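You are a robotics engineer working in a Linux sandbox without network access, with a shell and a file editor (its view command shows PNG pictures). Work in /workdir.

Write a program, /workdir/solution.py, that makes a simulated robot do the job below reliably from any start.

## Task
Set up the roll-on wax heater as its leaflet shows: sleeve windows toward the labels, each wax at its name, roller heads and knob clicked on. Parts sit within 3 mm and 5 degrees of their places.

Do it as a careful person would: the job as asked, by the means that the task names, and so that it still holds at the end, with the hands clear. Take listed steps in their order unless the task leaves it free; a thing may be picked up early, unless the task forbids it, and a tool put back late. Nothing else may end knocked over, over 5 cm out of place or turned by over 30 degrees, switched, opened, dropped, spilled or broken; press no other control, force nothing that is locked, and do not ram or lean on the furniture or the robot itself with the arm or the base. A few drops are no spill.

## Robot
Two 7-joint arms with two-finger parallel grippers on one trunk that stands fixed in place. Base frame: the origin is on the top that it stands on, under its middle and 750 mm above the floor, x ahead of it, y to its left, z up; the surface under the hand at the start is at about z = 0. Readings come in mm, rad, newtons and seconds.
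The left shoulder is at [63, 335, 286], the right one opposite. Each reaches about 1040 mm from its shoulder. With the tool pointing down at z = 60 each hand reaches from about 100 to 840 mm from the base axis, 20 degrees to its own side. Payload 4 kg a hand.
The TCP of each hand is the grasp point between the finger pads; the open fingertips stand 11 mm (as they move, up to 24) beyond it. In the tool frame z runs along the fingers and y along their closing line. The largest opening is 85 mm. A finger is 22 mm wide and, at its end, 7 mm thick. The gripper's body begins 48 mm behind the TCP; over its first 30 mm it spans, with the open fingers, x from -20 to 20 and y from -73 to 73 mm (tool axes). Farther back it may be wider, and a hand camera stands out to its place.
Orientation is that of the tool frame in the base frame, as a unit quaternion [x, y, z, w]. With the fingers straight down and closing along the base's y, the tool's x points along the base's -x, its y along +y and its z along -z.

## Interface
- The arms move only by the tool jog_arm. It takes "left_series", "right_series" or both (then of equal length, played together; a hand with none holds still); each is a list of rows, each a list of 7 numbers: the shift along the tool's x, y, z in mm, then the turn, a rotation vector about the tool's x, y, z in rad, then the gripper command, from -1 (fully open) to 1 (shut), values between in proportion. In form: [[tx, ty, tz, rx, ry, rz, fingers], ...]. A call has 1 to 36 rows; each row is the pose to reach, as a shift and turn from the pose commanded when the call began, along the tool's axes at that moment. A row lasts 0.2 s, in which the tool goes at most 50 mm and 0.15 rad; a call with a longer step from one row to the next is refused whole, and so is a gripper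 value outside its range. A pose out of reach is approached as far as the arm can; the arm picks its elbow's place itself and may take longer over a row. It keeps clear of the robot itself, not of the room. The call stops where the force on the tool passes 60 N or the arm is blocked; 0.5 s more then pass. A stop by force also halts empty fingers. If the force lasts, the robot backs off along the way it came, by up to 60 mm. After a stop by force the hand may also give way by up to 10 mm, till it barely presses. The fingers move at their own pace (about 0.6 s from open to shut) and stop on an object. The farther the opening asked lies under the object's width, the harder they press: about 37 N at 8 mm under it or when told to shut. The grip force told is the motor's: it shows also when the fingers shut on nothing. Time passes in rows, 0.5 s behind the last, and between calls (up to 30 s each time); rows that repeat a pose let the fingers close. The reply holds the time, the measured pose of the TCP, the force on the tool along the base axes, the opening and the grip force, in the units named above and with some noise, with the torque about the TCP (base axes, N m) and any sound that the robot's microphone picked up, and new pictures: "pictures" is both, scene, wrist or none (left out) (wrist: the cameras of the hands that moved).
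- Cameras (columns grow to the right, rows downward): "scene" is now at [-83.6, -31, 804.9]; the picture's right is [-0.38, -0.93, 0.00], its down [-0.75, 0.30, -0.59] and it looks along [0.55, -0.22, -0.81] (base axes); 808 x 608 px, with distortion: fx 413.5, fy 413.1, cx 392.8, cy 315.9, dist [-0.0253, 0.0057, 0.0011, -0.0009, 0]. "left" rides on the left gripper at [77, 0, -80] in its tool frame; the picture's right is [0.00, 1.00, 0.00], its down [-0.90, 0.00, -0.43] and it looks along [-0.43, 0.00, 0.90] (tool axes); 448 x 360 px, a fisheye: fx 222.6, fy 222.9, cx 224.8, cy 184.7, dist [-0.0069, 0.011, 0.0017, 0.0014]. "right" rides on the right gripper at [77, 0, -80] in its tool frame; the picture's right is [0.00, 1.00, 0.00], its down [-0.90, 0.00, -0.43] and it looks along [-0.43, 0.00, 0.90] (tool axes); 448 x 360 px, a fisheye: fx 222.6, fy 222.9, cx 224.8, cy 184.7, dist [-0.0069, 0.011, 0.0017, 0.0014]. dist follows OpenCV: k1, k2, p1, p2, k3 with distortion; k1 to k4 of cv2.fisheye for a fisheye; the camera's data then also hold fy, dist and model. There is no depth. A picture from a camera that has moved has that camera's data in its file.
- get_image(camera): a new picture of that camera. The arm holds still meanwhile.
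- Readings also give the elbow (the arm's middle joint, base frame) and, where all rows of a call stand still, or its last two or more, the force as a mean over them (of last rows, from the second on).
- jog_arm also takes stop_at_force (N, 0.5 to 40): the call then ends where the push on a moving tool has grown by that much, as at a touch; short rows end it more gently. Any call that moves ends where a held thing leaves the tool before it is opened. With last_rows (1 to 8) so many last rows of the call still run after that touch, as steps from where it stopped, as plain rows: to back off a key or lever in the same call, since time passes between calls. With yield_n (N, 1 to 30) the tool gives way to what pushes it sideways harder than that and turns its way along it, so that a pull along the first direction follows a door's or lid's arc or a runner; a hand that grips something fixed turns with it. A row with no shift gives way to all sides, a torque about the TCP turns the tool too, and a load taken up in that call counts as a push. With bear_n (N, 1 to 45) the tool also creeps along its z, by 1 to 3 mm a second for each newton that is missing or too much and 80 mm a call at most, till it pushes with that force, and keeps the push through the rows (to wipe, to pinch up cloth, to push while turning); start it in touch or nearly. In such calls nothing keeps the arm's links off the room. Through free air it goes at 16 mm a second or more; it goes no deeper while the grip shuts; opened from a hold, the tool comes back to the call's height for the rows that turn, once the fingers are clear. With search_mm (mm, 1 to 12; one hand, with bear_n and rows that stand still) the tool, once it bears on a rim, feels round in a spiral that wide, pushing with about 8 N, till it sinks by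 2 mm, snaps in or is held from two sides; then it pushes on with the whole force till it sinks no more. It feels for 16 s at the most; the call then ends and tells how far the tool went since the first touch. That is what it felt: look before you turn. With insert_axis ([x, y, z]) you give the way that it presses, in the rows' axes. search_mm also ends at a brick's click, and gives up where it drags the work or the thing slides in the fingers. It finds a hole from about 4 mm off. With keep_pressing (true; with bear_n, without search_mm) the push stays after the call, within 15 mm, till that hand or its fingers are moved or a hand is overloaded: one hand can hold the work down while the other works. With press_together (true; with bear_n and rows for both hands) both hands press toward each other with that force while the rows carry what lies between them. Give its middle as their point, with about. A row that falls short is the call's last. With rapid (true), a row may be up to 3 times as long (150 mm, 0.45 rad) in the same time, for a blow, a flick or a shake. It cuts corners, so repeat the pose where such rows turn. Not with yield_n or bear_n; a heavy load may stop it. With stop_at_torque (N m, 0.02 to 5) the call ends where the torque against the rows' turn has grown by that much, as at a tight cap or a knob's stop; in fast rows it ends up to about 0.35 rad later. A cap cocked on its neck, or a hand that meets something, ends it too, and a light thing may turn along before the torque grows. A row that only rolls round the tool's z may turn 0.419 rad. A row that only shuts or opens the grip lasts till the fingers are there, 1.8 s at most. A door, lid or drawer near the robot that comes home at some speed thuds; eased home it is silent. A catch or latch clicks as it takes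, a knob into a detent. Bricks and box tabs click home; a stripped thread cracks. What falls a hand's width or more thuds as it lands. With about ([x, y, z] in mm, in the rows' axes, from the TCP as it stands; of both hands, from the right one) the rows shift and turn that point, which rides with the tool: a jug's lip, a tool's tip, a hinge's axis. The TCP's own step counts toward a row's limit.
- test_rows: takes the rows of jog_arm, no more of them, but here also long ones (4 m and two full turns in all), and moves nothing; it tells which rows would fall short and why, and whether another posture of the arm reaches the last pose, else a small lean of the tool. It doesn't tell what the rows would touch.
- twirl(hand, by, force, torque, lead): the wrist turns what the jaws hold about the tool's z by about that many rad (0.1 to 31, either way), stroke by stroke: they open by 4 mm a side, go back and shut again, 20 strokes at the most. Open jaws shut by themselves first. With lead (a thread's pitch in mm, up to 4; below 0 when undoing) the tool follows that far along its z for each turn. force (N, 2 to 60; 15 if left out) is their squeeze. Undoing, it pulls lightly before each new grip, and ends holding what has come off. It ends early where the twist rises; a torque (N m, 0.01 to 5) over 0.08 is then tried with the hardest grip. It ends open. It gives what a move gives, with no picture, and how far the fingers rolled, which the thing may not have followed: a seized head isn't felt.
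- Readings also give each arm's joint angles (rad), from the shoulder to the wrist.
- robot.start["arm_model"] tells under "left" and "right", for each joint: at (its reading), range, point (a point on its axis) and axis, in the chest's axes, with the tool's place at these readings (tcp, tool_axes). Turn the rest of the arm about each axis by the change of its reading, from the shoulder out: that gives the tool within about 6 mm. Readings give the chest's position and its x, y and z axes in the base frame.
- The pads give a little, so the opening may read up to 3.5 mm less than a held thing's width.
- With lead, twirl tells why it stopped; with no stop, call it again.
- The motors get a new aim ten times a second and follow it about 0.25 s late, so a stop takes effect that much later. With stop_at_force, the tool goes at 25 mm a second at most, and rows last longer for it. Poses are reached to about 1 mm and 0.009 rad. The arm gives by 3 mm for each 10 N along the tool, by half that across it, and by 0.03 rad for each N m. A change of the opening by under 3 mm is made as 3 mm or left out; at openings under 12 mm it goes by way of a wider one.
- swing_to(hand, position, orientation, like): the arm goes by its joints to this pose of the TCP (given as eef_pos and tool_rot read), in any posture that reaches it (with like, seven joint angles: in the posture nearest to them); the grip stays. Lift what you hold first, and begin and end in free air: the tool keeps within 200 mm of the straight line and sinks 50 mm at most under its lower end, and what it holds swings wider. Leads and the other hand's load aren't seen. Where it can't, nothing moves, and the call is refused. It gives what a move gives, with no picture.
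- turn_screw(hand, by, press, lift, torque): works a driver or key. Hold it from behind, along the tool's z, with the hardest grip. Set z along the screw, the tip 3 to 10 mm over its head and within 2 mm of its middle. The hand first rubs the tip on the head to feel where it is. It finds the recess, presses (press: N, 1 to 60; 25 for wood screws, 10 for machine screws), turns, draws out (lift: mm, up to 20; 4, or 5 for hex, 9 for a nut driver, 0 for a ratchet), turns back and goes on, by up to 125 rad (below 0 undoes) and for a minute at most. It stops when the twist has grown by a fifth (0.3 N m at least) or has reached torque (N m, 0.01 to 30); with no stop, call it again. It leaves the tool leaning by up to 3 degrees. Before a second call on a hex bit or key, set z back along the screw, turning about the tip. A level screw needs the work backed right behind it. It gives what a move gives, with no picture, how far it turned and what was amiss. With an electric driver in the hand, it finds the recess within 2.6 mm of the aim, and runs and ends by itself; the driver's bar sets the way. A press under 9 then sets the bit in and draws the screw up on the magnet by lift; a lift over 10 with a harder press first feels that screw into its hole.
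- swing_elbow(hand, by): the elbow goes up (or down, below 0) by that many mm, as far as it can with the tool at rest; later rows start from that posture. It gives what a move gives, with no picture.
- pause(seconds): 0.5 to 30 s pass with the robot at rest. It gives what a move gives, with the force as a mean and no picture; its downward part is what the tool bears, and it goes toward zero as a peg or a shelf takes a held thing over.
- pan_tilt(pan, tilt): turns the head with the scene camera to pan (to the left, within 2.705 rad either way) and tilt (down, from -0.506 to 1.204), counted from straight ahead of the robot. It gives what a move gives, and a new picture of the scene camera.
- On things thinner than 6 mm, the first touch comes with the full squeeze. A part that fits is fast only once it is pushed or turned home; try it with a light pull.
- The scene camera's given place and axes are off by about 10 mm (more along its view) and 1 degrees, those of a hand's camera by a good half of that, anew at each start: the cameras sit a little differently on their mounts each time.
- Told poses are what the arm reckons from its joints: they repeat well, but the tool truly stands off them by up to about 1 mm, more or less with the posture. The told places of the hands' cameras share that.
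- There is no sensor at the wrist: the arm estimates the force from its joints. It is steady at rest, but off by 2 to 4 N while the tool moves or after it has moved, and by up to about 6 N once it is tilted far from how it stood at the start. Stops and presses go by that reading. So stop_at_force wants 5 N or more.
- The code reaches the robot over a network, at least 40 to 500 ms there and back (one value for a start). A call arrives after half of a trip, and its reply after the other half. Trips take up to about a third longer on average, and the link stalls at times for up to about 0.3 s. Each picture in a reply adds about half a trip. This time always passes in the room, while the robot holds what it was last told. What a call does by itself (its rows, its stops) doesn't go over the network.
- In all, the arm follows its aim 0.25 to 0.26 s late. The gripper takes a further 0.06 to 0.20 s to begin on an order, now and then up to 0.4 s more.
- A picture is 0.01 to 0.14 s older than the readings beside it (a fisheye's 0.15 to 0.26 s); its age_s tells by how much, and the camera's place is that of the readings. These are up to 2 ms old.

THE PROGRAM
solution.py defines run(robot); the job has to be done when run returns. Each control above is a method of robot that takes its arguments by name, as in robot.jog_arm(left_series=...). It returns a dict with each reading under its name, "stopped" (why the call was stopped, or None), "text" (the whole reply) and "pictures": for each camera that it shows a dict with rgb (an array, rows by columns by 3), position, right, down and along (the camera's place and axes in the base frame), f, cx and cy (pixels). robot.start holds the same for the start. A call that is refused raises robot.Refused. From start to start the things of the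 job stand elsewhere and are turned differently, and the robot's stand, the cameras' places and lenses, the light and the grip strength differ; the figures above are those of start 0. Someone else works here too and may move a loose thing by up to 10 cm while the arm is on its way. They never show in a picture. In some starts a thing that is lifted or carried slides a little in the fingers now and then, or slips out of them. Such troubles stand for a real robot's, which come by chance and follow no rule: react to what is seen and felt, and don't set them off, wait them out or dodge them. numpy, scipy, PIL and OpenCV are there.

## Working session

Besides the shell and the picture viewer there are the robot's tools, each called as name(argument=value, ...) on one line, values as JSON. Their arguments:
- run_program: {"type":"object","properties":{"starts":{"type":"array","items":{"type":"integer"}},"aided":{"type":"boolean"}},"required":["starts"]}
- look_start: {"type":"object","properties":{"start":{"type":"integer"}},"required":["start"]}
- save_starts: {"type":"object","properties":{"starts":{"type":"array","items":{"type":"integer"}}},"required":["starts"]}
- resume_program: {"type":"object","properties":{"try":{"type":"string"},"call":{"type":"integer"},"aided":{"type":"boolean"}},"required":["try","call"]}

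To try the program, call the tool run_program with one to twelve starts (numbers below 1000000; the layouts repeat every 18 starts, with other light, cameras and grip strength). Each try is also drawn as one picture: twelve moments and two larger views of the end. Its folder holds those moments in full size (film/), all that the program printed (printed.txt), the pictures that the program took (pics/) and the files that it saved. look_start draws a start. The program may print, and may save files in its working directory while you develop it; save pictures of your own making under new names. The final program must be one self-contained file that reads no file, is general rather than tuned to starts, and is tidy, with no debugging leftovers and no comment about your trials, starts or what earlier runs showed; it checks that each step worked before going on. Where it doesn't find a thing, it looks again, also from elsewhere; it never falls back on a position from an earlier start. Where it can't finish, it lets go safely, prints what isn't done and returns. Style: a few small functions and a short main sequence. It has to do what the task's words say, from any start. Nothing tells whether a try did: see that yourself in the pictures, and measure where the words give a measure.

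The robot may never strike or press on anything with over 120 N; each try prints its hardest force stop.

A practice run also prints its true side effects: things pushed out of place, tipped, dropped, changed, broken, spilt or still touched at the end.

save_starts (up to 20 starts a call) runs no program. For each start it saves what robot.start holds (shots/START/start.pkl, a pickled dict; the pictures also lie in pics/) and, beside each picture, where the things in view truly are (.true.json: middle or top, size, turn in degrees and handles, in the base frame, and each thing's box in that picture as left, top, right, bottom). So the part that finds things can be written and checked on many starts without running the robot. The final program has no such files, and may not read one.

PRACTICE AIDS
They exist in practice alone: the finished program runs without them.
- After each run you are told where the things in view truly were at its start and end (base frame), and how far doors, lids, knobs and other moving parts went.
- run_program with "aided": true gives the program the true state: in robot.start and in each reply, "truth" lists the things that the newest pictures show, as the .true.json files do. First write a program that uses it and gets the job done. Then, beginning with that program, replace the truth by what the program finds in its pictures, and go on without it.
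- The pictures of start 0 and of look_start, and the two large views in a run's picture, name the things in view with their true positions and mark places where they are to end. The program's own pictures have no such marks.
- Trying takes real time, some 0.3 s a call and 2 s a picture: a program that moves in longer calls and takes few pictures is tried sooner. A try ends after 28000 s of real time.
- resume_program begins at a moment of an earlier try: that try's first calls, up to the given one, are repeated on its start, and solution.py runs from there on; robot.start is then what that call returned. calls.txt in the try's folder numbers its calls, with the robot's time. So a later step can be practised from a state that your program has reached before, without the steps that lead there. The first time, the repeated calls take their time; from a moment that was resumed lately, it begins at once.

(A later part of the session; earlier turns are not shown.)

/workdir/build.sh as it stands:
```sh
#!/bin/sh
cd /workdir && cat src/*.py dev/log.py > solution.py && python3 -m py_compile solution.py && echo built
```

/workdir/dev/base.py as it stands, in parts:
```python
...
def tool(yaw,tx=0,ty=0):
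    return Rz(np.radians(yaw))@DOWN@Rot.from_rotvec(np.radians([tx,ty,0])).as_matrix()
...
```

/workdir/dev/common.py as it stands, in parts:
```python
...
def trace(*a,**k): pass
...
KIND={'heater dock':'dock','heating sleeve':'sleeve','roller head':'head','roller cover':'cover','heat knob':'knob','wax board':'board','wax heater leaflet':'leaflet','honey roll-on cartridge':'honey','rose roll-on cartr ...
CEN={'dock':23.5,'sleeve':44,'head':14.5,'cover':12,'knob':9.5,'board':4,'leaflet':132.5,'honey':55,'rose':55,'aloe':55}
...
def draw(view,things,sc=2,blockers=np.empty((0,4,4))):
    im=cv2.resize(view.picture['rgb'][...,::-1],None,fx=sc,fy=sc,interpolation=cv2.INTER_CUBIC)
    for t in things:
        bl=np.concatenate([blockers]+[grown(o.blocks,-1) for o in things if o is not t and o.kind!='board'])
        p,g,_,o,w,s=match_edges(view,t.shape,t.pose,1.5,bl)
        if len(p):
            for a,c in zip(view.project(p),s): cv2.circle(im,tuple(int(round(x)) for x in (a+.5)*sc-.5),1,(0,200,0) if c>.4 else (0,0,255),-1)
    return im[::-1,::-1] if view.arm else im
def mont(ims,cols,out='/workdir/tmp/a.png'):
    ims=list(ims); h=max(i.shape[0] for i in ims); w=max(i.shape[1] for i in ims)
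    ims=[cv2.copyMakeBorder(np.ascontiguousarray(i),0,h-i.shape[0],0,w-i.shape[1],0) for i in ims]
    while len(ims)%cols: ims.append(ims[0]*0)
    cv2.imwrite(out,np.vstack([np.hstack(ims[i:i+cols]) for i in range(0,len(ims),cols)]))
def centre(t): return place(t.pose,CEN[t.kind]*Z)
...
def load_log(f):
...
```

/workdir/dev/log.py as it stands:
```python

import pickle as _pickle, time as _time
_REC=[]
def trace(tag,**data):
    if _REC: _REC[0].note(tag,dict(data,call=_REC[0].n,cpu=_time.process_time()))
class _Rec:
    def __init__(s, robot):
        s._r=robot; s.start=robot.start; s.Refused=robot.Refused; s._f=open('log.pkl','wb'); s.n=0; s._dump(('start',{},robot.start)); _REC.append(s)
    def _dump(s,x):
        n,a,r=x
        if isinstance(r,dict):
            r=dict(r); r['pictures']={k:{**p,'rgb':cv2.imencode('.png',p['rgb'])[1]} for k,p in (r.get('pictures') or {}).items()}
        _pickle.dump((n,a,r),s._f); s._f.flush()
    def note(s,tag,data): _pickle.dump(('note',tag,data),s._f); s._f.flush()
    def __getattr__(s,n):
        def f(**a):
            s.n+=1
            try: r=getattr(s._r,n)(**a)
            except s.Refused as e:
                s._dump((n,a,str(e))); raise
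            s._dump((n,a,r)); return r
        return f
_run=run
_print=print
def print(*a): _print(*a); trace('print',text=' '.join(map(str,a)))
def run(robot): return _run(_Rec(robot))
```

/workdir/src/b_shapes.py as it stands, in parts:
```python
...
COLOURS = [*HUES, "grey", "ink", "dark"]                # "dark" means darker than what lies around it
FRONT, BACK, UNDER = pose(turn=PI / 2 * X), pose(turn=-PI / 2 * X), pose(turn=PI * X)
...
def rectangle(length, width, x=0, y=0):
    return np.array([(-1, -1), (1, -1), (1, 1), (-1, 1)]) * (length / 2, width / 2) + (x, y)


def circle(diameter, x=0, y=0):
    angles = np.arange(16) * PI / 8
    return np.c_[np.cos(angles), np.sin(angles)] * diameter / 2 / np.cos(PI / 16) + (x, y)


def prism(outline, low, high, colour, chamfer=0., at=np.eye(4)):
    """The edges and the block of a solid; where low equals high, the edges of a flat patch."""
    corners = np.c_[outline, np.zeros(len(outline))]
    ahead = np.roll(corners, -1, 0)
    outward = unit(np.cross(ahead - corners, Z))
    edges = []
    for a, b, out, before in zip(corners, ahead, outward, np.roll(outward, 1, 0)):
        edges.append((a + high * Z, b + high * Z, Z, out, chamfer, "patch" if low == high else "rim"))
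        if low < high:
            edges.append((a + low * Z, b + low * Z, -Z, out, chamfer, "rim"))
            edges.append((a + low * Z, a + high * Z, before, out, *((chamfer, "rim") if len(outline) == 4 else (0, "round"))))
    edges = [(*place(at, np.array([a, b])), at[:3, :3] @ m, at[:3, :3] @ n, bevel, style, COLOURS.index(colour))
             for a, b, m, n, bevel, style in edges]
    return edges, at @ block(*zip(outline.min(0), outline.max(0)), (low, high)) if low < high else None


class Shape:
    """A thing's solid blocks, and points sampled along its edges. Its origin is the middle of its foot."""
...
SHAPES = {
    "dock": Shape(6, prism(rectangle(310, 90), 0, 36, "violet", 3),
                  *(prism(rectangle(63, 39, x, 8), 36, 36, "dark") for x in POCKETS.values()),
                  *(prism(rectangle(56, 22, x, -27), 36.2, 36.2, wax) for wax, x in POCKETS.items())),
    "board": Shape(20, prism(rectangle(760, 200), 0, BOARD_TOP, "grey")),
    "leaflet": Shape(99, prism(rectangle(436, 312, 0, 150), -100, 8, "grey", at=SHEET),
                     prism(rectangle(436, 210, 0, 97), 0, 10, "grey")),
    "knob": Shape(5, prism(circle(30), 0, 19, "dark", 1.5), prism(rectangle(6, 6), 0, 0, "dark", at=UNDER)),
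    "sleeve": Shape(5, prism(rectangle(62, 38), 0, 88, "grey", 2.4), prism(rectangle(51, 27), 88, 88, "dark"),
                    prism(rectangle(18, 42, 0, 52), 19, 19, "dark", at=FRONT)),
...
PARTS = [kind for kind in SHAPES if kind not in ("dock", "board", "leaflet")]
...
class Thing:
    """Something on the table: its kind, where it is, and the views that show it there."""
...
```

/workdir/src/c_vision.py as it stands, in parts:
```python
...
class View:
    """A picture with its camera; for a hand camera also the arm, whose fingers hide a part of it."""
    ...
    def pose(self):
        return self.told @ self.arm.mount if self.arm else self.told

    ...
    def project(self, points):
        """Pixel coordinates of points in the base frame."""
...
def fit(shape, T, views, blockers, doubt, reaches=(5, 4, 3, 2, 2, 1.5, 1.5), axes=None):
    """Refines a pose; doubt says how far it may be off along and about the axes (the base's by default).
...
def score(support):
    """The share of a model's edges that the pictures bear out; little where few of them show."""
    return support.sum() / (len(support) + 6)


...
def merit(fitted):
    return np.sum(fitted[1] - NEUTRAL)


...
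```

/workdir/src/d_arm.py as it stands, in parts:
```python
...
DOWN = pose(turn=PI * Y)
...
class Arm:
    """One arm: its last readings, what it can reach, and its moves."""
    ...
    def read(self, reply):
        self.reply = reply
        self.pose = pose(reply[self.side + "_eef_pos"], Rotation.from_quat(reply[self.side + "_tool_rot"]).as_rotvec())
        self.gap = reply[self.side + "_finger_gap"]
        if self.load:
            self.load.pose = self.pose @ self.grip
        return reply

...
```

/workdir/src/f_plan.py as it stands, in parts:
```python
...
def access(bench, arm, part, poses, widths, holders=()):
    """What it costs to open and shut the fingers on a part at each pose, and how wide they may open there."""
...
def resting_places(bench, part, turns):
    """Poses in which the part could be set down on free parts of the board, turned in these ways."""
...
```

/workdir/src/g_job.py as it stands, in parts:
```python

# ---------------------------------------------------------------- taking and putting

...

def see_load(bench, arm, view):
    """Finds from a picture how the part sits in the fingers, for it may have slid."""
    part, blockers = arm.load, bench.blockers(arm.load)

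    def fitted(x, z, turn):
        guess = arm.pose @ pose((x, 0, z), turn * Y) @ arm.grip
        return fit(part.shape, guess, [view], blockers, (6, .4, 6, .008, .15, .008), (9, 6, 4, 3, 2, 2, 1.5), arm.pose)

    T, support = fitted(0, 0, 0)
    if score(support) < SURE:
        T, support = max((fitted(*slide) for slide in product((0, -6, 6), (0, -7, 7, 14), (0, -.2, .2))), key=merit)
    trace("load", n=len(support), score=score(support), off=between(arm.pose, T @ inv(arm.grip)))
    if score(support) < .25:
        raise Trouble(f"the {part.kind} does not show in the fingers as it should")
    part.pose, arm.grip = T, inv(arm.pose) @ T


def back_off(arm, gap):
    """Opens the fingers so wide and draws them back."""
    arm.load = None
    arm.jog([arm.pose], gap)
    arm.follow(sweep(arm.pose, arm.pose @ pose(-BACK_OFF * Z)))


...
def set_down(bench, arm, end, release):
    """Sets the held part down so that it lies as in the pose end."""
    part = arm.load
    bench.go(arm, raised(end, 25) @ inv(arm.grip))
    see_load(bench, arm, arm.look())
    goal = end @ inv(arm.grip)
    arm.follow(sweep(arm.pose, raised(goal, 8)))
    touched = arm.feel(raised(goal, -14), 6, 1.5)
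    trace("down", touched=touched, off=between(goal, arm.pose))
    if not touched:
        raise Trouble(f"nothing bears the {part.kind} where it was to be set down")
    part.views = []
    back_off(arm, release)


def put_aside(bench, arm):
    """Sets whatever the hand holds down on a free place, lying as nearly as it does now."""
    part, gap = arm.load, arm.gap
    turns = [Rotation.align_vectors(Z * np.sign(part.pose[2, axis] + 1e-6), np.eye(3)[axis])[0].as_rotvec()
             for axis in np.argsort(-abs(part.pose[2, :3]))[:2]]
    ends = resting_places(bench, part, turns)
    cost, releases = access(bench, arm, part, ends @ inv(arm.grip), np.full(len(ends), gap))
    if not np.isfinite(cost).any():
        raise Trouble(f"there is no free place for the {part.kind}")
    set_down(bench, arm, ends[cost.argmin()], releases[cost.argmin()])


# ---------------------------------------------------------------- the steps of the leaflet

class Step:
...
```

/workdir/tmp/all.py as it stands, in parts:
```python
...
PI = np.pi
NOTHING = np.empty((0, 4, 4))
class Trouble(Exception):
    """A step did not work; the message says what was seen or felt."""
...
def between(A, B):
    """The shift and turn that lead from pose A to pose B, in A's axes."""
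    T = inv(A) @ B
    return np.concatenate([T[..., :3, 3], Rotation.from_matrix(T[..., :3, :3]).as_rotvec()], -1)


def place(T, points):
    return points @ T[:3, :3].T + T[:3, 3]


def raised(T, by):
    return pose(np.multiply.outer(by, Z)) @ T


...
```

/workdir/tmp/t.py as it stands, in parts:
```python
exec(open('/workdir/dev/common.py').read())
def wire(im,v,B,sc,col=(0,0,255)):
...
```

```bash
cd /workdir && cat >> dev/common.py <<'E'
def replay(name):
    """calls (index = call number), notes, and views with the right mount"""
    L=load_log('/workdir/runs/%s/log.pkl'%name); calls=[x for x in L if x[0]!='note']; N=[(a,r) for n,a,r in L if n=='note']
    class R: start=calls[0][2]
    arms={s:Arm(R,s) for s in ('left','right')}; V={}
    for i,(n,a,r) in enumerate(calls):
        if isinstance(r,dict):
            for s,A in arms.items():
                if s+'_eef_pos' in r: A.read(r)
            if n=='get_image': A=arms[a['camera']]; V[i]=View(r['pictures'][a['camera']],A); V[i].tool=A.pose.copy(); V[i].gap=A.gap; V[i].truth=r.get('truth')
            if n=='pan_tilt': V[i]=View(r['pictures']['scene']); V[i].truth=r.get('truth')
    for t,d in N:
        if t=='stock':
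            used=[v.arm for v in V.values() if v.arm][0]; used.mount=d['mount']
    return calls,N,V,arms
def crop(im,sc,box=(70,300,100,350)): return im[int(box[0]*sc):int(box[1]*sc),int(box[2]*sc):int(box[3]*sc)]
E
python3 - <<'E'
exec(open('/workdir/dev/common.py').read())
C,N,V,A=replay('012_start3'); g=[d for t,d in N if t=='move'][0]['grip']
ims=[]
for i in (53,59,61,66):
    v=V[i]; th=Thing('knob',v.tool@pose((0,0,50 if i==53 else 0))@inv(g)); ims.append(crop(draw(v,[th],3),3,(90,250,135,315)))
    print(i,[ (t['centre'],place(inv(v.tool),np.array(t['centre'])).round(1)) for t in v.truth if 'knob' in t['name']],place(inv(g),9.5*Z))
mont(ims,2)
E
```

```text
53 [([364.0, -274.0, 18.0], array([ 1.3, -0.4, 66.3]))] [ 0.    0.   18.72]
59 [([598.0, -386.0, 111.0], array([ 0.3,  0.3, 17.7]))] [ 0.    0.   18.72]
61 [([595.0, -385.0, 75.0], array([ 1. , -0. , 17.7]))] [ 0.    0.   18.72]
66 [([585.0, -378.0, 60.0], array([ 0. ,  0.3, 13. ]))] [ 0.    0.   18.72]
```

View /workdir/tmp/a.png

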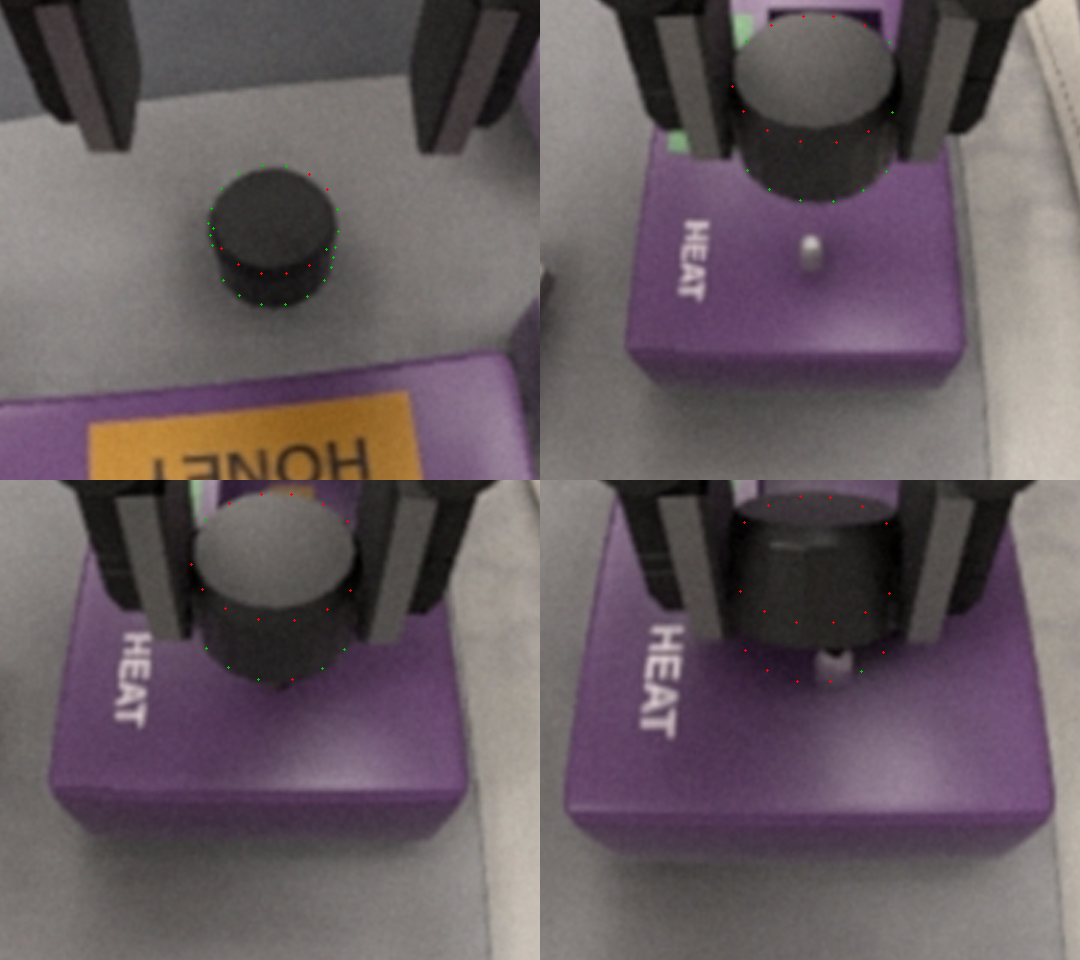

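```bash
cd /workdir && python3 - <<'E'
exec(open('/workdir/dev/common.py').read())
C,N,V,A=replay('012_start3'); g=[d for t,d in N if t=='move'][0]['grip']
ims=[]
def ring(v,T,r,z,im,sc,col):
    a=np.linspace(0,2*PI,40); p=v.project(place(T,np.c_[r*np.cos(a),r*np.sin(a),0*a+z]))
    for q in p: cv2.circle(im,tuple(int(round(x)) for x in (q+.5)*sc-.5),1,col,-1)
for i in (48,51,53,59):
    v=V[i]; sc=7
    T=pose((364.2,-274.2,8)) if i<59 else v.tool@pose((0.3,0,-1))@inv(g)
    im=cv2.resize(np.clip(v.picture['rgb'][...,::-1]*1.8,0,255).astype(np.uint8),None,fx=sc,fy=sc,interpolation=cv2.INTER_CUBIC)
    ring(v,T,15,0,im,sc,(0,255,0)); ring(v,T,13.5,19,im,sc,(0,0,255))
    c=(v.project(place(T,9*Z))*sc).astype(int)
    ims.append(im[c[1]-250:c[1]+250,c[0]-250:c[0]+250][::-1,::-1])
mont(ims,2)
E
```

```text
(no output)
```

View /workdir/tmp/a.png

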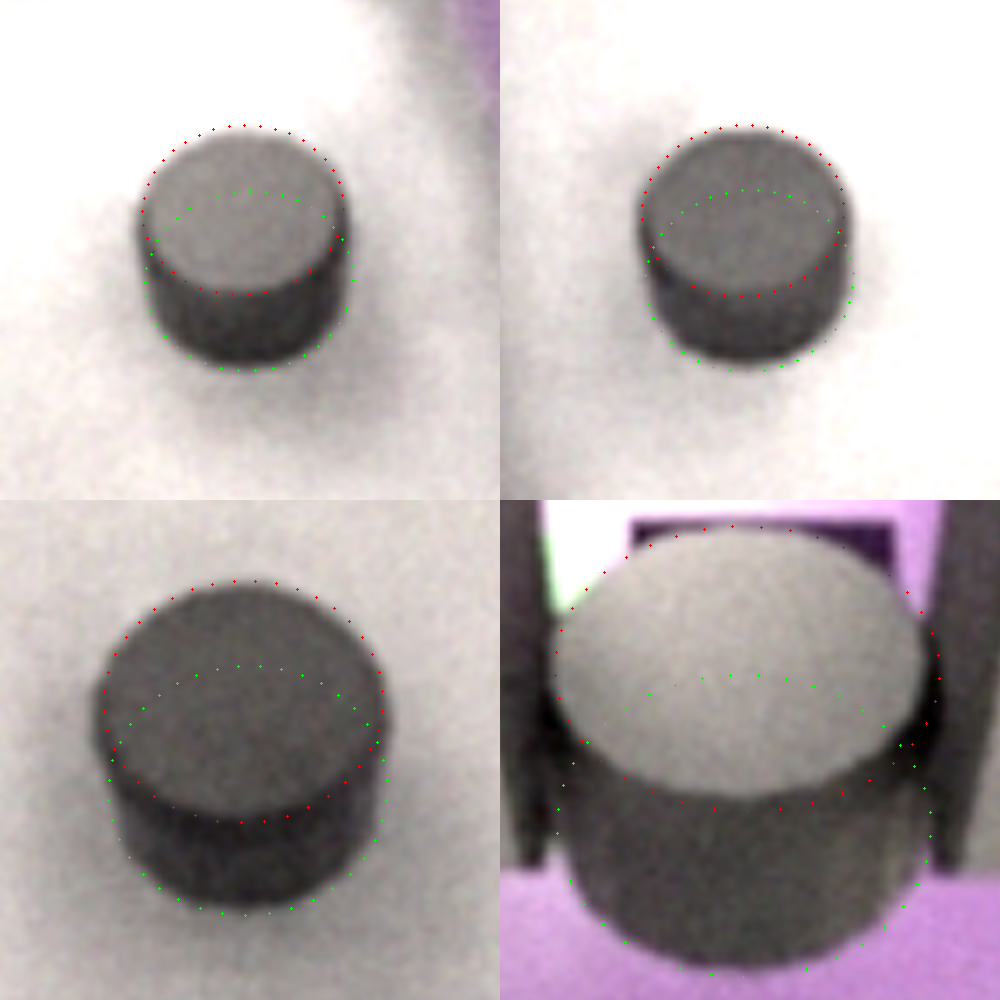

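```bash
cd /workdir && python3 - <<'E'
def sub(f,a,b,n=1):
    s=open(f).read(); assert a in s,(f,a); open(f,'w').write(s.replace(a,b,n))
sub('src/b_shapes.py','''    edges = []
    for a, b, out, before in zip(corners, ahead, outward, np.roll(outward, 1, 0)):
        edges.append((a + high * Z, b + high * Z, Z, out, chamfer, "patch" if low == high else "rim"))
        if low < high:
            edges.append((a + low * Z, b + low * Z, -Z, out, chamfer, "rim"))
            edges.append((a + low * Z, a + high * Z, before, out, *((chamfer, "rim") if len(outline) == 4 else (0, "round"))))
    edges = [(*place(at, np.array([a, b])), at[:3, :3] @ m, at[:3, :3] @ n, bevel, style, COLOURS.index(colour))
             for a, b, m, n, bevel, style in edges]
''','''    style, edges = "patch" if low == high else "sharp" if len(outline) == 4 else "round", []
    for a, b, out, before in zip(corners, ahead, outward, np.roll(outward, 1, 0)):
        edges.append((a + high * Z, b + high * Z, Z, out))
        if low < high:
            edges += [(a + low * Z, b + low * Z, -Z, out), (a + low * Z, a + high * Z, before, out)]
    edges = [(*place(at, np.array([a, b])), at[:3, :3] @ m, at[:3, :3] @ n, chamfer, style, COLOURS.index(colour))
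             for a, b, m, n in edges]
''')
sub('src/b_shapes.py','''    "knob": Shape(5, prism(circle(30), 0, 19, "dark", 1.5), prism(rectangle(6, 6), 0, 0, "dark", at=UNDER)),
''','''    "knob": Shape(2.8, prism(circle(29.6), 0, 16.5, "dark"), prism(circle(26), 19, 19, "grey"),
                  prism(rectangle(6, 6), 0, 0, "dark", at=UNDER)),
''')
E
cat > dev/t_hand.py <<'E'
exec(open('/workdir/dev/common.py').read())
C,N,V,A=replay('012_start3'); mount=A['right'].mount
ims=[]
for run in ('012_start3','006_start3','008_start3','009_start3'):
    C,N,V,A=replay(run); A['right'].mount=mount; last=None
    for i,v in V.items():
        if not v.arm or not v.truth or (run[:3]=='012' and i>62): continue
        for t in v.truth:
            k=KIND.get(t['name'])
            if k in PARTS and abs(v.gap-SHAPES[k].size[1])<2.5 and norm(place(inv(v.tool),np.array(t['centre']))[:2])<4 and abs(place(inv(v.tool),np.array(t['centre']))[2])<70 and t['tilt']<3:
                c=place(inv(v.tool),np.array(t['centre'])); G=pose(c*(1,0,1))@DOWN@pose(-CEN[k]*Z)
                T,s=fit(SHAPES[k],v.tool@G,[v],NOTHING,(6, .4, 6, .008, .15, .008), (6, 4, 3, 2, 2, 1.5), v.tool)
                th=Thing(k,T); d=place(inv(v.tool),centre(th))
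                print(run[:3],i,k,'n',len(s),'score %.2f'%score(s),'true',c.round(1),'fit',d.round(1),'rot',np.degrees(between(v.tool@G,T)[3:]).round(1))
                if k!=last: ims.append(crop(draw(v,[th],2),2,(0,280,115,335)))
                last=k
mont(ims[:6],3)
E
python3 dev/t_hand.py
```

```text
012 59 knob n 47 score 0.49 true [ 0.3  0.3 17.7] fit [ 0.1  0.3 17.3] rot [-0.1  1.  -0. ]
006 9 knob n 41 score 0.69 true [ 0.1  0.1 19. ] fit [-0.9  0.1 19.4] rot [ 0.  -0.5  0. ]
006 12 knob n 45 score 0.49 true [-1.1  0.3 19.4] fit [-1.   0.2 19.6] rot [-0.  -0.1 -0. ]
006 14 knob n 41 score 0.59 true [-0.6  0.4 19.9] fit [-0.4 -0.1 19.1] rot [0.  0.3 0. ]
006 16 knob n 40 score 0.58 true [-0.8 -0.1 13.7] fit [-1.  -0.1 13.2] rot [ 0.  -0.2  0. ]
006 25 sleeve n 96 score 0.73 true [-0.5  0.3 42. ] fit [-0.8  0.1 42.3] rot [ 0.3  0.2 -0.1]
006 27 sleeve n 96 score 0.77 true [-0.8  0.4 41.8] fit [-0.7  0.3 41.7] rot [ 0.2  0.1 -0.2]
006 29 sleeve n 96 score 0.79 true [-0.4 -0.2 41.7] fit [-0.9 -0.  41.8] rot [ 0.3  0.  -0.1]
006 31 sleeve n 96 score 0.74 true [ 0.7  0.  41.7] fit [-0.8 -0.1 42. ] rot [ 0.1  0.2 -0.1]
008 5 rose n 80 score 0.67 true [ 0.1  0.2 55.9] fit [-0.7 -0.1 55.9] rot [ 0.4  0.1 -0. ]
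008 7 rose n 80 score 0.63 true [-0.5  0.9 55.5] fit [-0.7  0.3 56.6] rot [0.  0.4 0. ]
008 9 rose n 80 score 0.66 true [-0.8  0.5 55.9] fit [-0.8  0.3 56.9] rot [ 0.2  0.2 -0. ]
008 11 rose n 80 score 0.38 true [-0.8  0.4 55.6] fit [-1.2 -0.  55.8] rot [-0.  -0.7  0.1]
008 19 head n 108 score 0.64 true [-1.  -0.3 12.1] fit [-1.5 -0.1 12.6] rot [ 0.1 -1.   0.1]
008 21 head n 107 score 0.64 true [-1.3  0.1 12.3] fit [-1.2  0.  11.9] rot [0.  1.3 0. ]
008 23 head n 107 score 0.63 true [-0.9  0.  12.2] fit [-1.5 -0.1 12.8] rot [ 0.1 -0.1  0. ]
008 25 head n 106 score 0.62 true [-1.3  0.2 12. ] fit [-1.1 -0.  12.1] rot [-0.   0.9  0. ]
008 33 cover n 46 score 0.64 true [-0.1  0.1 16.5] fit [-1.4  0.1 17.8] rot [-0.  -0.4 -0.1]
008 35 cover n 47 score 0.51 true [-0.7  0.  15.9] fit [-1.7  0.  17.1] rot [-0.  0.  0.]
008 35 head n 124 score 0.26 true [-2.8 -0.7 42.9] fit [-2.5 -0.1 42.2] rot [0.  1.4 0. ]
008 37 cover n 47 score 0.57 true [-1.4  0.4 16.5] fit [-1.9  0.  18.1] rot [ 0.  -0.2  0.1]
008 37 head n 109 score 0.26 true [-1.3  0.4 26.5] fit [-1.3  0.1 26.2] rot [-0.   4.1 -0. ]
008 39 cover n 48 score 0.51 true [-1.1  0.3 16.3] fit [-0.  -0.  17.1] rot [ 0.  -2.3  0.1]
008 39 head n 108 score 0.23 true [-0.4 -0.4 26.3] fit [ 0.6 -0.2 24.1] rot [-0.  -0.6  0.2]
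009 2 head n 107 score 0.63 true [-1.7  0.1 12.8] fit [-1.6 -0.3 12.7] rot [ 0.1 -0.3  0.1]
009 4 head n 107 score 0.61 true [-1.3 -0.3 12.4] fit [-1.2 -0.1 12.5] rot [ 0.1 -0.7  0.1]
009 6 head n 106 score 0.62 true [-1.4  0.3 12.4] fit [-1.  -0.  11.9] rot [-0.  1.  0.]
009 8 head n 107 score 0.65 true [-0.7 -0.5 12.3] fit [-1.6 -0.2 13. ] rot [ 0.2 -0.7 -0.2]
009 10 head n 107 score 0.64 true [-1.  -0.1 10.6] fit [-1.8 -0.2 11.1] rot [ 0.2 -0.3 -0.1]
```

View /workdir/tmp/a.png

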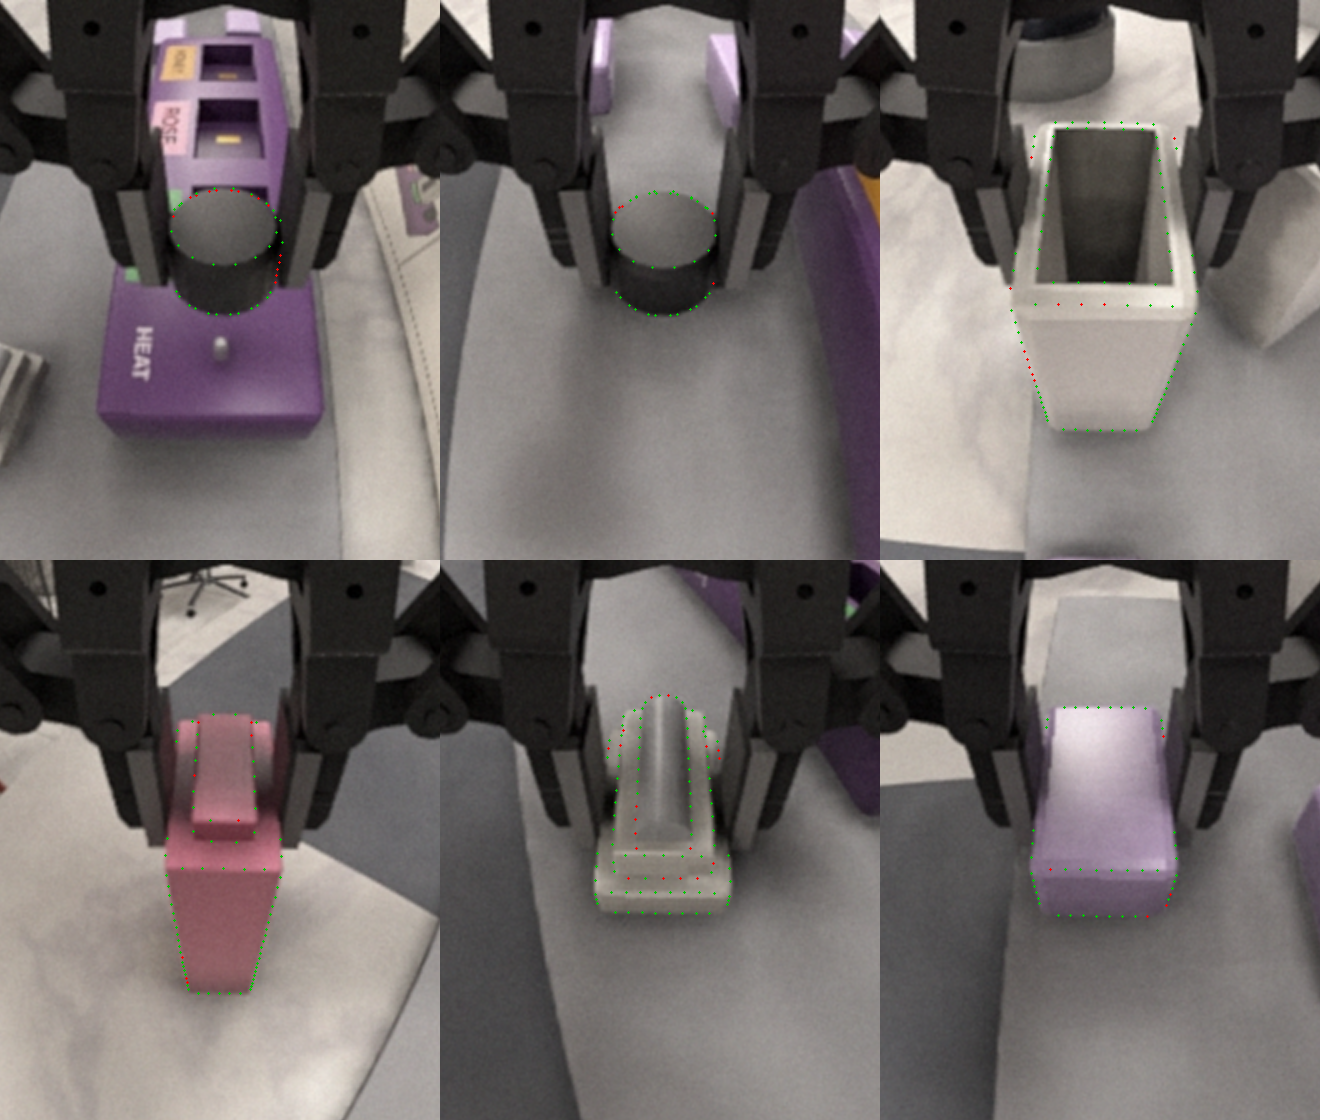

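```bash
cd /workdir && cat > dev/ed.py <<'E'
def sub(f,a,b,n=1):
    f='/workdir/src/'+f if '/' not in f else f
    s=open(f).read(); assert a in s,(f,a); open(f,'w').write(s.replace(a,b,n))
def cut(f,a,b,new):
    f='/workdir/src/'+f if '/' not in f else f
    s=open(f).read(); i=s.index(a); j=s.index(b,i+1) if b else len(s); open(f,'w').write(s[:i]+new+s[j:])
E
python3 - <<'E'
exec(open('/workdir/dev/ed.py').read())
cut('g_job.py','def see_load','def back_off','''def see_load(bench, arm, view):
    """Finds from a picture how the part sits in the fingers, for it may have slid."""
    part, blockers = arm.load, bench.blockers(arm.load)
    kept = fit(part.shape, part.pose, [view], blockers, (.8, .3, .8, .005, .012, .005), (3, 2, 2, 1.5), arm.pose)
    slides = product((0, -6, 6), (0, -7, 7, 14), (0, -.2, .2)) if score(kept[1]) < .6 else [(0, 0, 0)]
    slid = max((fit(part.shape, arm.pose @ pose((x, 0, z), turn * Y) @ arm.grip, [view], blockers,
                    (5, .3, 5, .005, .15, .005), (9, 6, 4, 3, 2, 2, 1.5), arm.pose) for x, z, turn in slides), key=merit)
    T, support = slid if score(slid[1]) > score(kept[1]) + .06 and merit(slid) > merit(kept) + 3 else kept
    trace("load", n=len(support), kept=score(kept[1]), slid=score(slid[1]), off=between(arm.pose, T @ inv(arm.grip)))
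    if score(support) > .3:
        part.pose, arm.grip = T, inv(arm.pose) @ T


''')
cut('g_job.py','def put_aside','# ------','''def put_aside(bench, arm):
    """Sets whatever the hand holds down on a free place, lying as nearly as may be as it does now."""
    part = arm.load
    turns = [Rotation.align_vectors(Z * np.sign(part.pose[2, axis] + 1e-6), np.eye(3)[axis])[0].as_rotvec()
             for axis in np.argsort(-abs(part.pose[2, :3]))[:2]]
    for lift in (0, 5, 12):
        ends = raised(resting_places(bench, part, turns), lift)
        cost, releases = access(bench, arm, part, ends @ inv(arm.grip), np.full(len(ends), arm.gap))
        if np.isfinite(cost).any():
            return set_down(bench, arm, ends[cost.argmin()], releases[cost.argmin()])
    raise Trouble(f"there is no free place for the {part.kind}")


''')
sub('g_job.py','raised(goal, -14), 6, 1.5','raised(goal, -20), 6, 1.5')
E
./build.sh
```

```text
built
```

run_program(starts=[3,2,9], aided=true)

```text
start 3: the program ran to its end; ended at 1102 s after 432 calls; force stops 0; side effects: none; picture: runs/013_start3/film.png
truly, at the start (base frame, mm): heater dock middle [505.0, -297.0, 32.0], turned -46.0 degrees; heating sleeve middle [196.0, -143.0, 52.0], turned -46.0 degrees; honey roll-on cartridge middle [771.0, -508.0, 63.0], turned -24.0 degrees; roller cover middle [268.0, -220.0, 20.0], turned -46.0 degrees; heating sleeve middle [230.0, -63.0, 52.0], turned -102.0 degrees; rose roll-on cartridge middle [543.0, -663.0, 55.0], turned -13.0 degrees; roller cover middle [337.0, -186.0, 20.0], turned 137.0 degrees; heating sleeve middle [418.0, -17.0, 44.0], turned -119.0 degrees; aloe roll-on cartridge middle [731.0, -573.0, 63.0], turned -99.0 degrees; roller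 cover middle [369.0, -122.0, 20.0], turned -46.0 degrees; roller head middle [529.0, -470.0, 23.0], turned 118.0 degrees; roller head middle [662.0, -521.0, 23.0], turned 103.0 degrees; roller head middle [712.0, -448.0, 23.0], turned -112.0 degrees; heat knob middle [364.0, -274.0, 18.0], turned 131.0 degrees; wax board middle [475.0, -326.0, 4.0], turned -46.0 degrees; wax heater leaflet middle [682.0, -197.0, 133.0], turned -43.0 degrees
truly, at the end (base frame, mm): heater dock middle [506.0, -297.0, 32.0], turned -46.0 degrees; heating sleeve middle [556.0, -338.0, 68.0], turned -46.0 degrees; honey roll-on cartridge middle [438.0, -216.0, 89.0], turned -46.0 degrees; roller cover middle [557.0, -339.0, 160.0], turned 134.0 degrees; heating sleeve middle [498.0, -277.0, 68.0], turned -46.0 degrees; rose roll-on cartridge middle [498.0, -278.0, 89.0], turned -46.0 degrees; roller cover middle [499.0, -277.0, 160.0], turned -46.0 degrees; heating sleeve middle [438.0, -216.0, 68.0], turned -46.0 degrees; aloe roll-on cartridge middle [556.0, -339.0, 89.0], turned -46.0 degrees; roller cover middle [439.0, -215.0, 161.0], turned 133.0 degrees; roller head middle [556.0, -339.0, 151.0], turned 134.0 degrees; roller head middle [438.0, -216.0, 152.0], turned 133.0 degrees; roller head middle [498.0, -278.0, 150.0], turned -46.0 degrees; heat knob middle [598.0, -386.0, 54.0], turned 28.0 degrees
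aloe cartridge: the aloe slipped out of the fingers
aloe cover: the cover is not where it was
The heater is set up.

start 2: the program ran to its end; ended at 1052 s after 443 calls; force stops 0; side effects: none; picture: runs/013_start2/film.png
truly, at the start (base frame, mm): heater dock middle [426.0, -211.0, 32.0], turned -45.0 degrees; heating sleeve middle [80.0, -192.0, 44.0], turned -32.0 degrees; honey roll-on cartridge middle [715.0, -426.0, 63.0], turned 90.0 degrees; roller cover middle [205.0, -170.0, 20.0], turned 78.0 degrees; heating sleeve middle [202.0, -49.0, 52.0], turned 175.0 degrees; rose roll-on cartridge middle [476.0, -638.0, 55.0], turned 65.0 degrees; roller cover middle [347.0, -279.0, 20.0], turned 9.0 degrees; heating sleeve middle [218.0, 42.0, 52.0], turned -45.0 degrees; aloe roll-on cartridge middle [649.0, -480.0, 63.0], turned 105.0 degrees; roller cover middle [295.0, -52.0, 20.0], turned -132.0 degrees; roller head middle [499.0, -449.0, 23.0], turned -45.0 degrees; roller head middle [568.0, -416.0, 23.0], turned 68.0 degrees; roller head middle [630.0, -365.0, 23.0], turned -37.0 degrees; heat knob middle [266.0, -226.0, 18.0], turned -127.0 degrees; wax heater leaflet middle [574.0, -89.0, 133.0], turned -45.0 degrees; wax board middle [396.0, -240.0, 4.0], turned -45.0 degrees
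truly, at the end (base frame, mm): heater dock middle [426.0, -211.0, 32.0], turned -45.0 degrees; heating sleeve middle [478.0, -251.0, 68.0], turned -45.0 degrees; honey roll-on cartridge middle [358.0, -131.0, 89.0], turned -46.0 degrees; roller cover middle [358.0, -131.0, 161.0], turned 135.0 degrees; heating sleeve middle [418.0, -191.0, 68.0], turned -45.0 degrees; rose roll-on cartridge middle [419.0, -191.0, 89.0], turned 135.0 degrees; roller cover middle [480.0, -251.0, 160.0], turned 135.0 degrees; heating sleeve middle [358.0, -131.0, 68.0], turned -45.0 degrees; aloe roll-on cartridge middle [479.0, -251.0, 89.0], turned 135.0 degrees; roller cover middle [419.0, -191.0, 160.0], turned 134.0 degrees; roller head middle [479.0, -251.0, 150.0], turned -45.0 degrees; roller head middle [358.0, -131.0, 151.0], turned -45.0 degrees; roller head middle [419.0, -191.0, 151.0], turned -46.0 degrees; heat knob middle [520.0, -298.0, 54.0], turned 90.0 degrees
aloe sleeve: the sleeve slipped out of the fingers
The heater is set up.

start 9: the program ran to its end; ended at 1109 s after 452 calls; force stops 0; side effects: none; picture: runs/013_start9/film.png
truly, at the start (base frame, mm): heater dock middle [496.0, -281.0, 32.0], turned -45.0 degrees; heating sleeve middle [194.0, -148.0, 52.0], turned -168.0 degrees; honey roll-on cartridge middle [757.0, -522.0, 63.0], turned -44.0 degrees; roller cover middle [297.0, -297.0, 18.0], turned 37.0 degrees; heating sleeve middle [237.0, -81.0, 52.0], turned -45.0 degrees; rose roll-on cartridge middle [564.0, -649.0, 55.0], turned 180.0 degrees; roller cover middle [271.0, -177.0, 20.0], turned 58.0 degrees; heating sleeve middle [360.0, 21.0, 44.0], turned 74.0 degrees; aloe roll-on cartridge middle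 [504.0, -459.0, 63.0], turned 142.0 degrees; roller cover middle [357.0, -110.0, 20.0], turned -45.0 degrees; roller head middle [569.0, -520.0, 23.0], turned -45.0 degrees; roller head middle [619.0, -470.0, 23.0], turned -45.0 degrees; roller head middle [695.0, -432.0, 23.0], turned -100.0 degrees; heat knob middle [359.0, -247.0, 18.0], turned -49.0 degrees; wax heater leaflet middle [680.0, -176.0, 133.0], turned -48.0 degrees; wax board middle [467.0, -311.0, 4.0], turned -45.0 degrees
truly, at the end (base frame, mm): heater dock middle [500.0, -282.0, 32.0], turned -45.0 degrees; heating sleeve middle [551.0, -322.0, 68.0], turned -45.0 degrees; honey roll-on cartridge middle [431.0, -202.0, 89.0], turned -44.0 degrees; roller cover middle [551.0, -322.0, 160.0], turned -45.0 degrees; heating sleeve middle [431.0, -202.0, 68.0], turned -45.0 degrees; rose roll-on cartridge middle [492.0, -262.0, 89.0], turned 136.0 degrees; roller cover middle [492.0, -262.0, 160.0], turned -44.0 degrees; heating sleeve middle [492.0, -262.0, 68.0], turned -45.0 degrees; aloe roll-on cartridge middle [551.0, -322.0, 89.0], turned 136.0 degrees; roller cover middle [431.0, -202.0, 161.0], turned 136.0 degrees; roller head middle [492.0, -262.0, 151.0], turned -44.0 degrees; roller head middle [551.0, -322.0, 151.0], turned -45.0 degrees; roller head middle [431.0, -202.0, 151.0], turned -44.0 degrees; heat knob middle [593.0, -369.0, 54.0], turned -102.0 degrees
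knob: the right arm fell short of its aim
knob: the right arm fell short of its aim
The heater is set up.
```

```bash
cd /workdir; for s in 3 2 9; do ls -l --time-style=full-iso runs/013_start$s | awk '/solution|log.pkl|film$/{printf "%s %s  ", substr($7,1,8),$9}'; echo; done; python3 dev/notes.py 013_start3 0 999 touch,search,press,in,check,print | cut -c1-120
```

```text
04:37:48 film  04:37:19 log.pkl  04:12:57 solution.py  
04:35:38 film  04:35:10 log.pkl  04:12:56 solution.py  
04:39:05 film  04:38:35 log.pkl  04:12:56 solution.py  
62 touch over=1.98 off=[0.6 -0.5 -2.0 | -0.0 0.2 -0.1]
63 press force=20 over=0.68 clicked=True
65 in over=0.82 clicked=True
70 check score=0.68 off=[0.5 0.3 0.5 | 0.4 -0.3 2.1]
88 touch over=0.16 off=[0.1 0.0 -0.2 | 0.0 0.2 0.0]
89 in over=-0.09 clicked=False
95 check score=0.82 off=[-0.1 0.3 0.4 | 0.0 -0.2 -0.3]
112 touch over=0.17 off=[-0.2 -0.3 -0.2 | -0.3 0.0 0.1]
113 in over=-0.04 clicked=False
120 check score=0.81 off=[-0.4 -0.3 0.5 | 0.1 0.1 -0.3]
139 touch over=19.96 off=[5.6 -0.3 -19.2 | 0.2 -0.4 -0.2]
140 search over=0.86 off=[0.3 0.8 -0.8 | 1.0 1.2 0.0] why=: it sank and bears again, or is held from two side
141 in over=1.02 clicked=False
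146 check score=0.85 off=[0.3 0.2 0.3 | 0.3 -0.0 0.4]
163 touch over=0.85 off=[0.0 0.1 -0.9 | 0.1 0.2 -0.2]
164 in over=0.66 clicked=False
169 check score=0.73 off=[-0.5 -2.3 -0.2 | -1.3 0.3 -0.2]
188 touch over=77.60 off=[0.0 0.1 -77.6 | 0.0 -0.1 -0.1]
189 search over=-0.40 off=[0.3 0.3 0.4 | 0.0 0.0 -0.1] why=
190 in over=-0.45 clicked=False
195 check score=0.68 off=[0.6 -0.5 0.2 | -0.7 -0.5 0.5]
205 print text=aloe cartridge: the aloe slipped out of the fingers
228 touch over=78.01 off=[20.4 0.9 -75.3 | -0.5 0.4 0.1]
229 search over=2.01 off=[8.6 0.3 0.2 | 1.0 -4.3 0.3] why=: it sank and bears again, or is held from two side
230 touch over=1.91 off=[0.4 -0.0 -1.9 | -0.1 -0.0 -0.0]
231 in over=2.00 clicked=False
237 check score=0.69 off=[0.4 -0.8 0.2 | -1.2 -0.0 -0.0]
254 touch over=5.84 off=[-0.0 -0.5 -5.8 | 0.2 0.2 0.4]
255 press force=20 over=2.14 clicked=True
257 in over=2.36 clicked=True
262 check score=0.66 off=[0.1 0.9 1.5 | -0.9 0.9 0.0]
280 touch over=6.20 off=[0.4 -0.1 -6.2 | -0.1 0.2 0.0]
281 press force=20 over=4.60 clicked=False
283 press force=30 over=-0.10 clicked=True
285 in over=-0.13 clicked=True
290 check score=0.65 off=[0.2 0.1 -0.2 | -1.0 0.1 0.1]
308 touch over=6.94 off=[0.2 -1.0 -6.9 | -0.2 0.4 -0.0]
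309 press force=20 over=4.54 clicked=False
311 press force=30 over=-0.06 clicked=True
313 in over=-0.16 clicked=True
318 check score=0.68 off=[0.3 0.7 -0.0 | -0.5 -0.1 0.3]
338 touch over=1.13 off=[0.0 -0.1 -1.1 | -0.3 0.4 0.1]
339 in over=-0.51 clicked=False
344 check score=0.67 off=[0.3 0.5 0.5 | 0.7 0.3 -0.1]
365 touch over=9.84 off=[1.5 -0.4 -9.7 | 0.0 -0.4 -0.0]
366 search over=10.04 off=[-0.9 1.0 -10.2 | 0.3 0.1 -0.4] why=
367 in over=9.79 clicked=False
374 touch over=9.92 off=[1.1 0.2 -9.9 | 0.2 -0.3 0.1]
375 search over=9.92 off=[1.4 -0.2 -9.8 | 0.5 -0.0 -0.7] why=
376 in over=9.66 clicked=False
383 touch over=2.57 off=[-0.3 -0.8 -2.6 | 0.0 -0.1 -0.0]
384 in over=0.97 clicked=False
389 check score=0.73 off=[0.3 0.9 -0.6 | 0.7 0.2 -0.2]
397 print text=aloe cover: the cover is not where it was
423 touch over=0.14 off=[0.4 0.5 -0.1 | 0.2 0.1 -0.2]
424 in over=0.06 clicked=False
430 check score=0.62 off=[0.5 2.5 -0.4 | 0.3 -0.1 0.3]
432 print text=The heater is set up.
```

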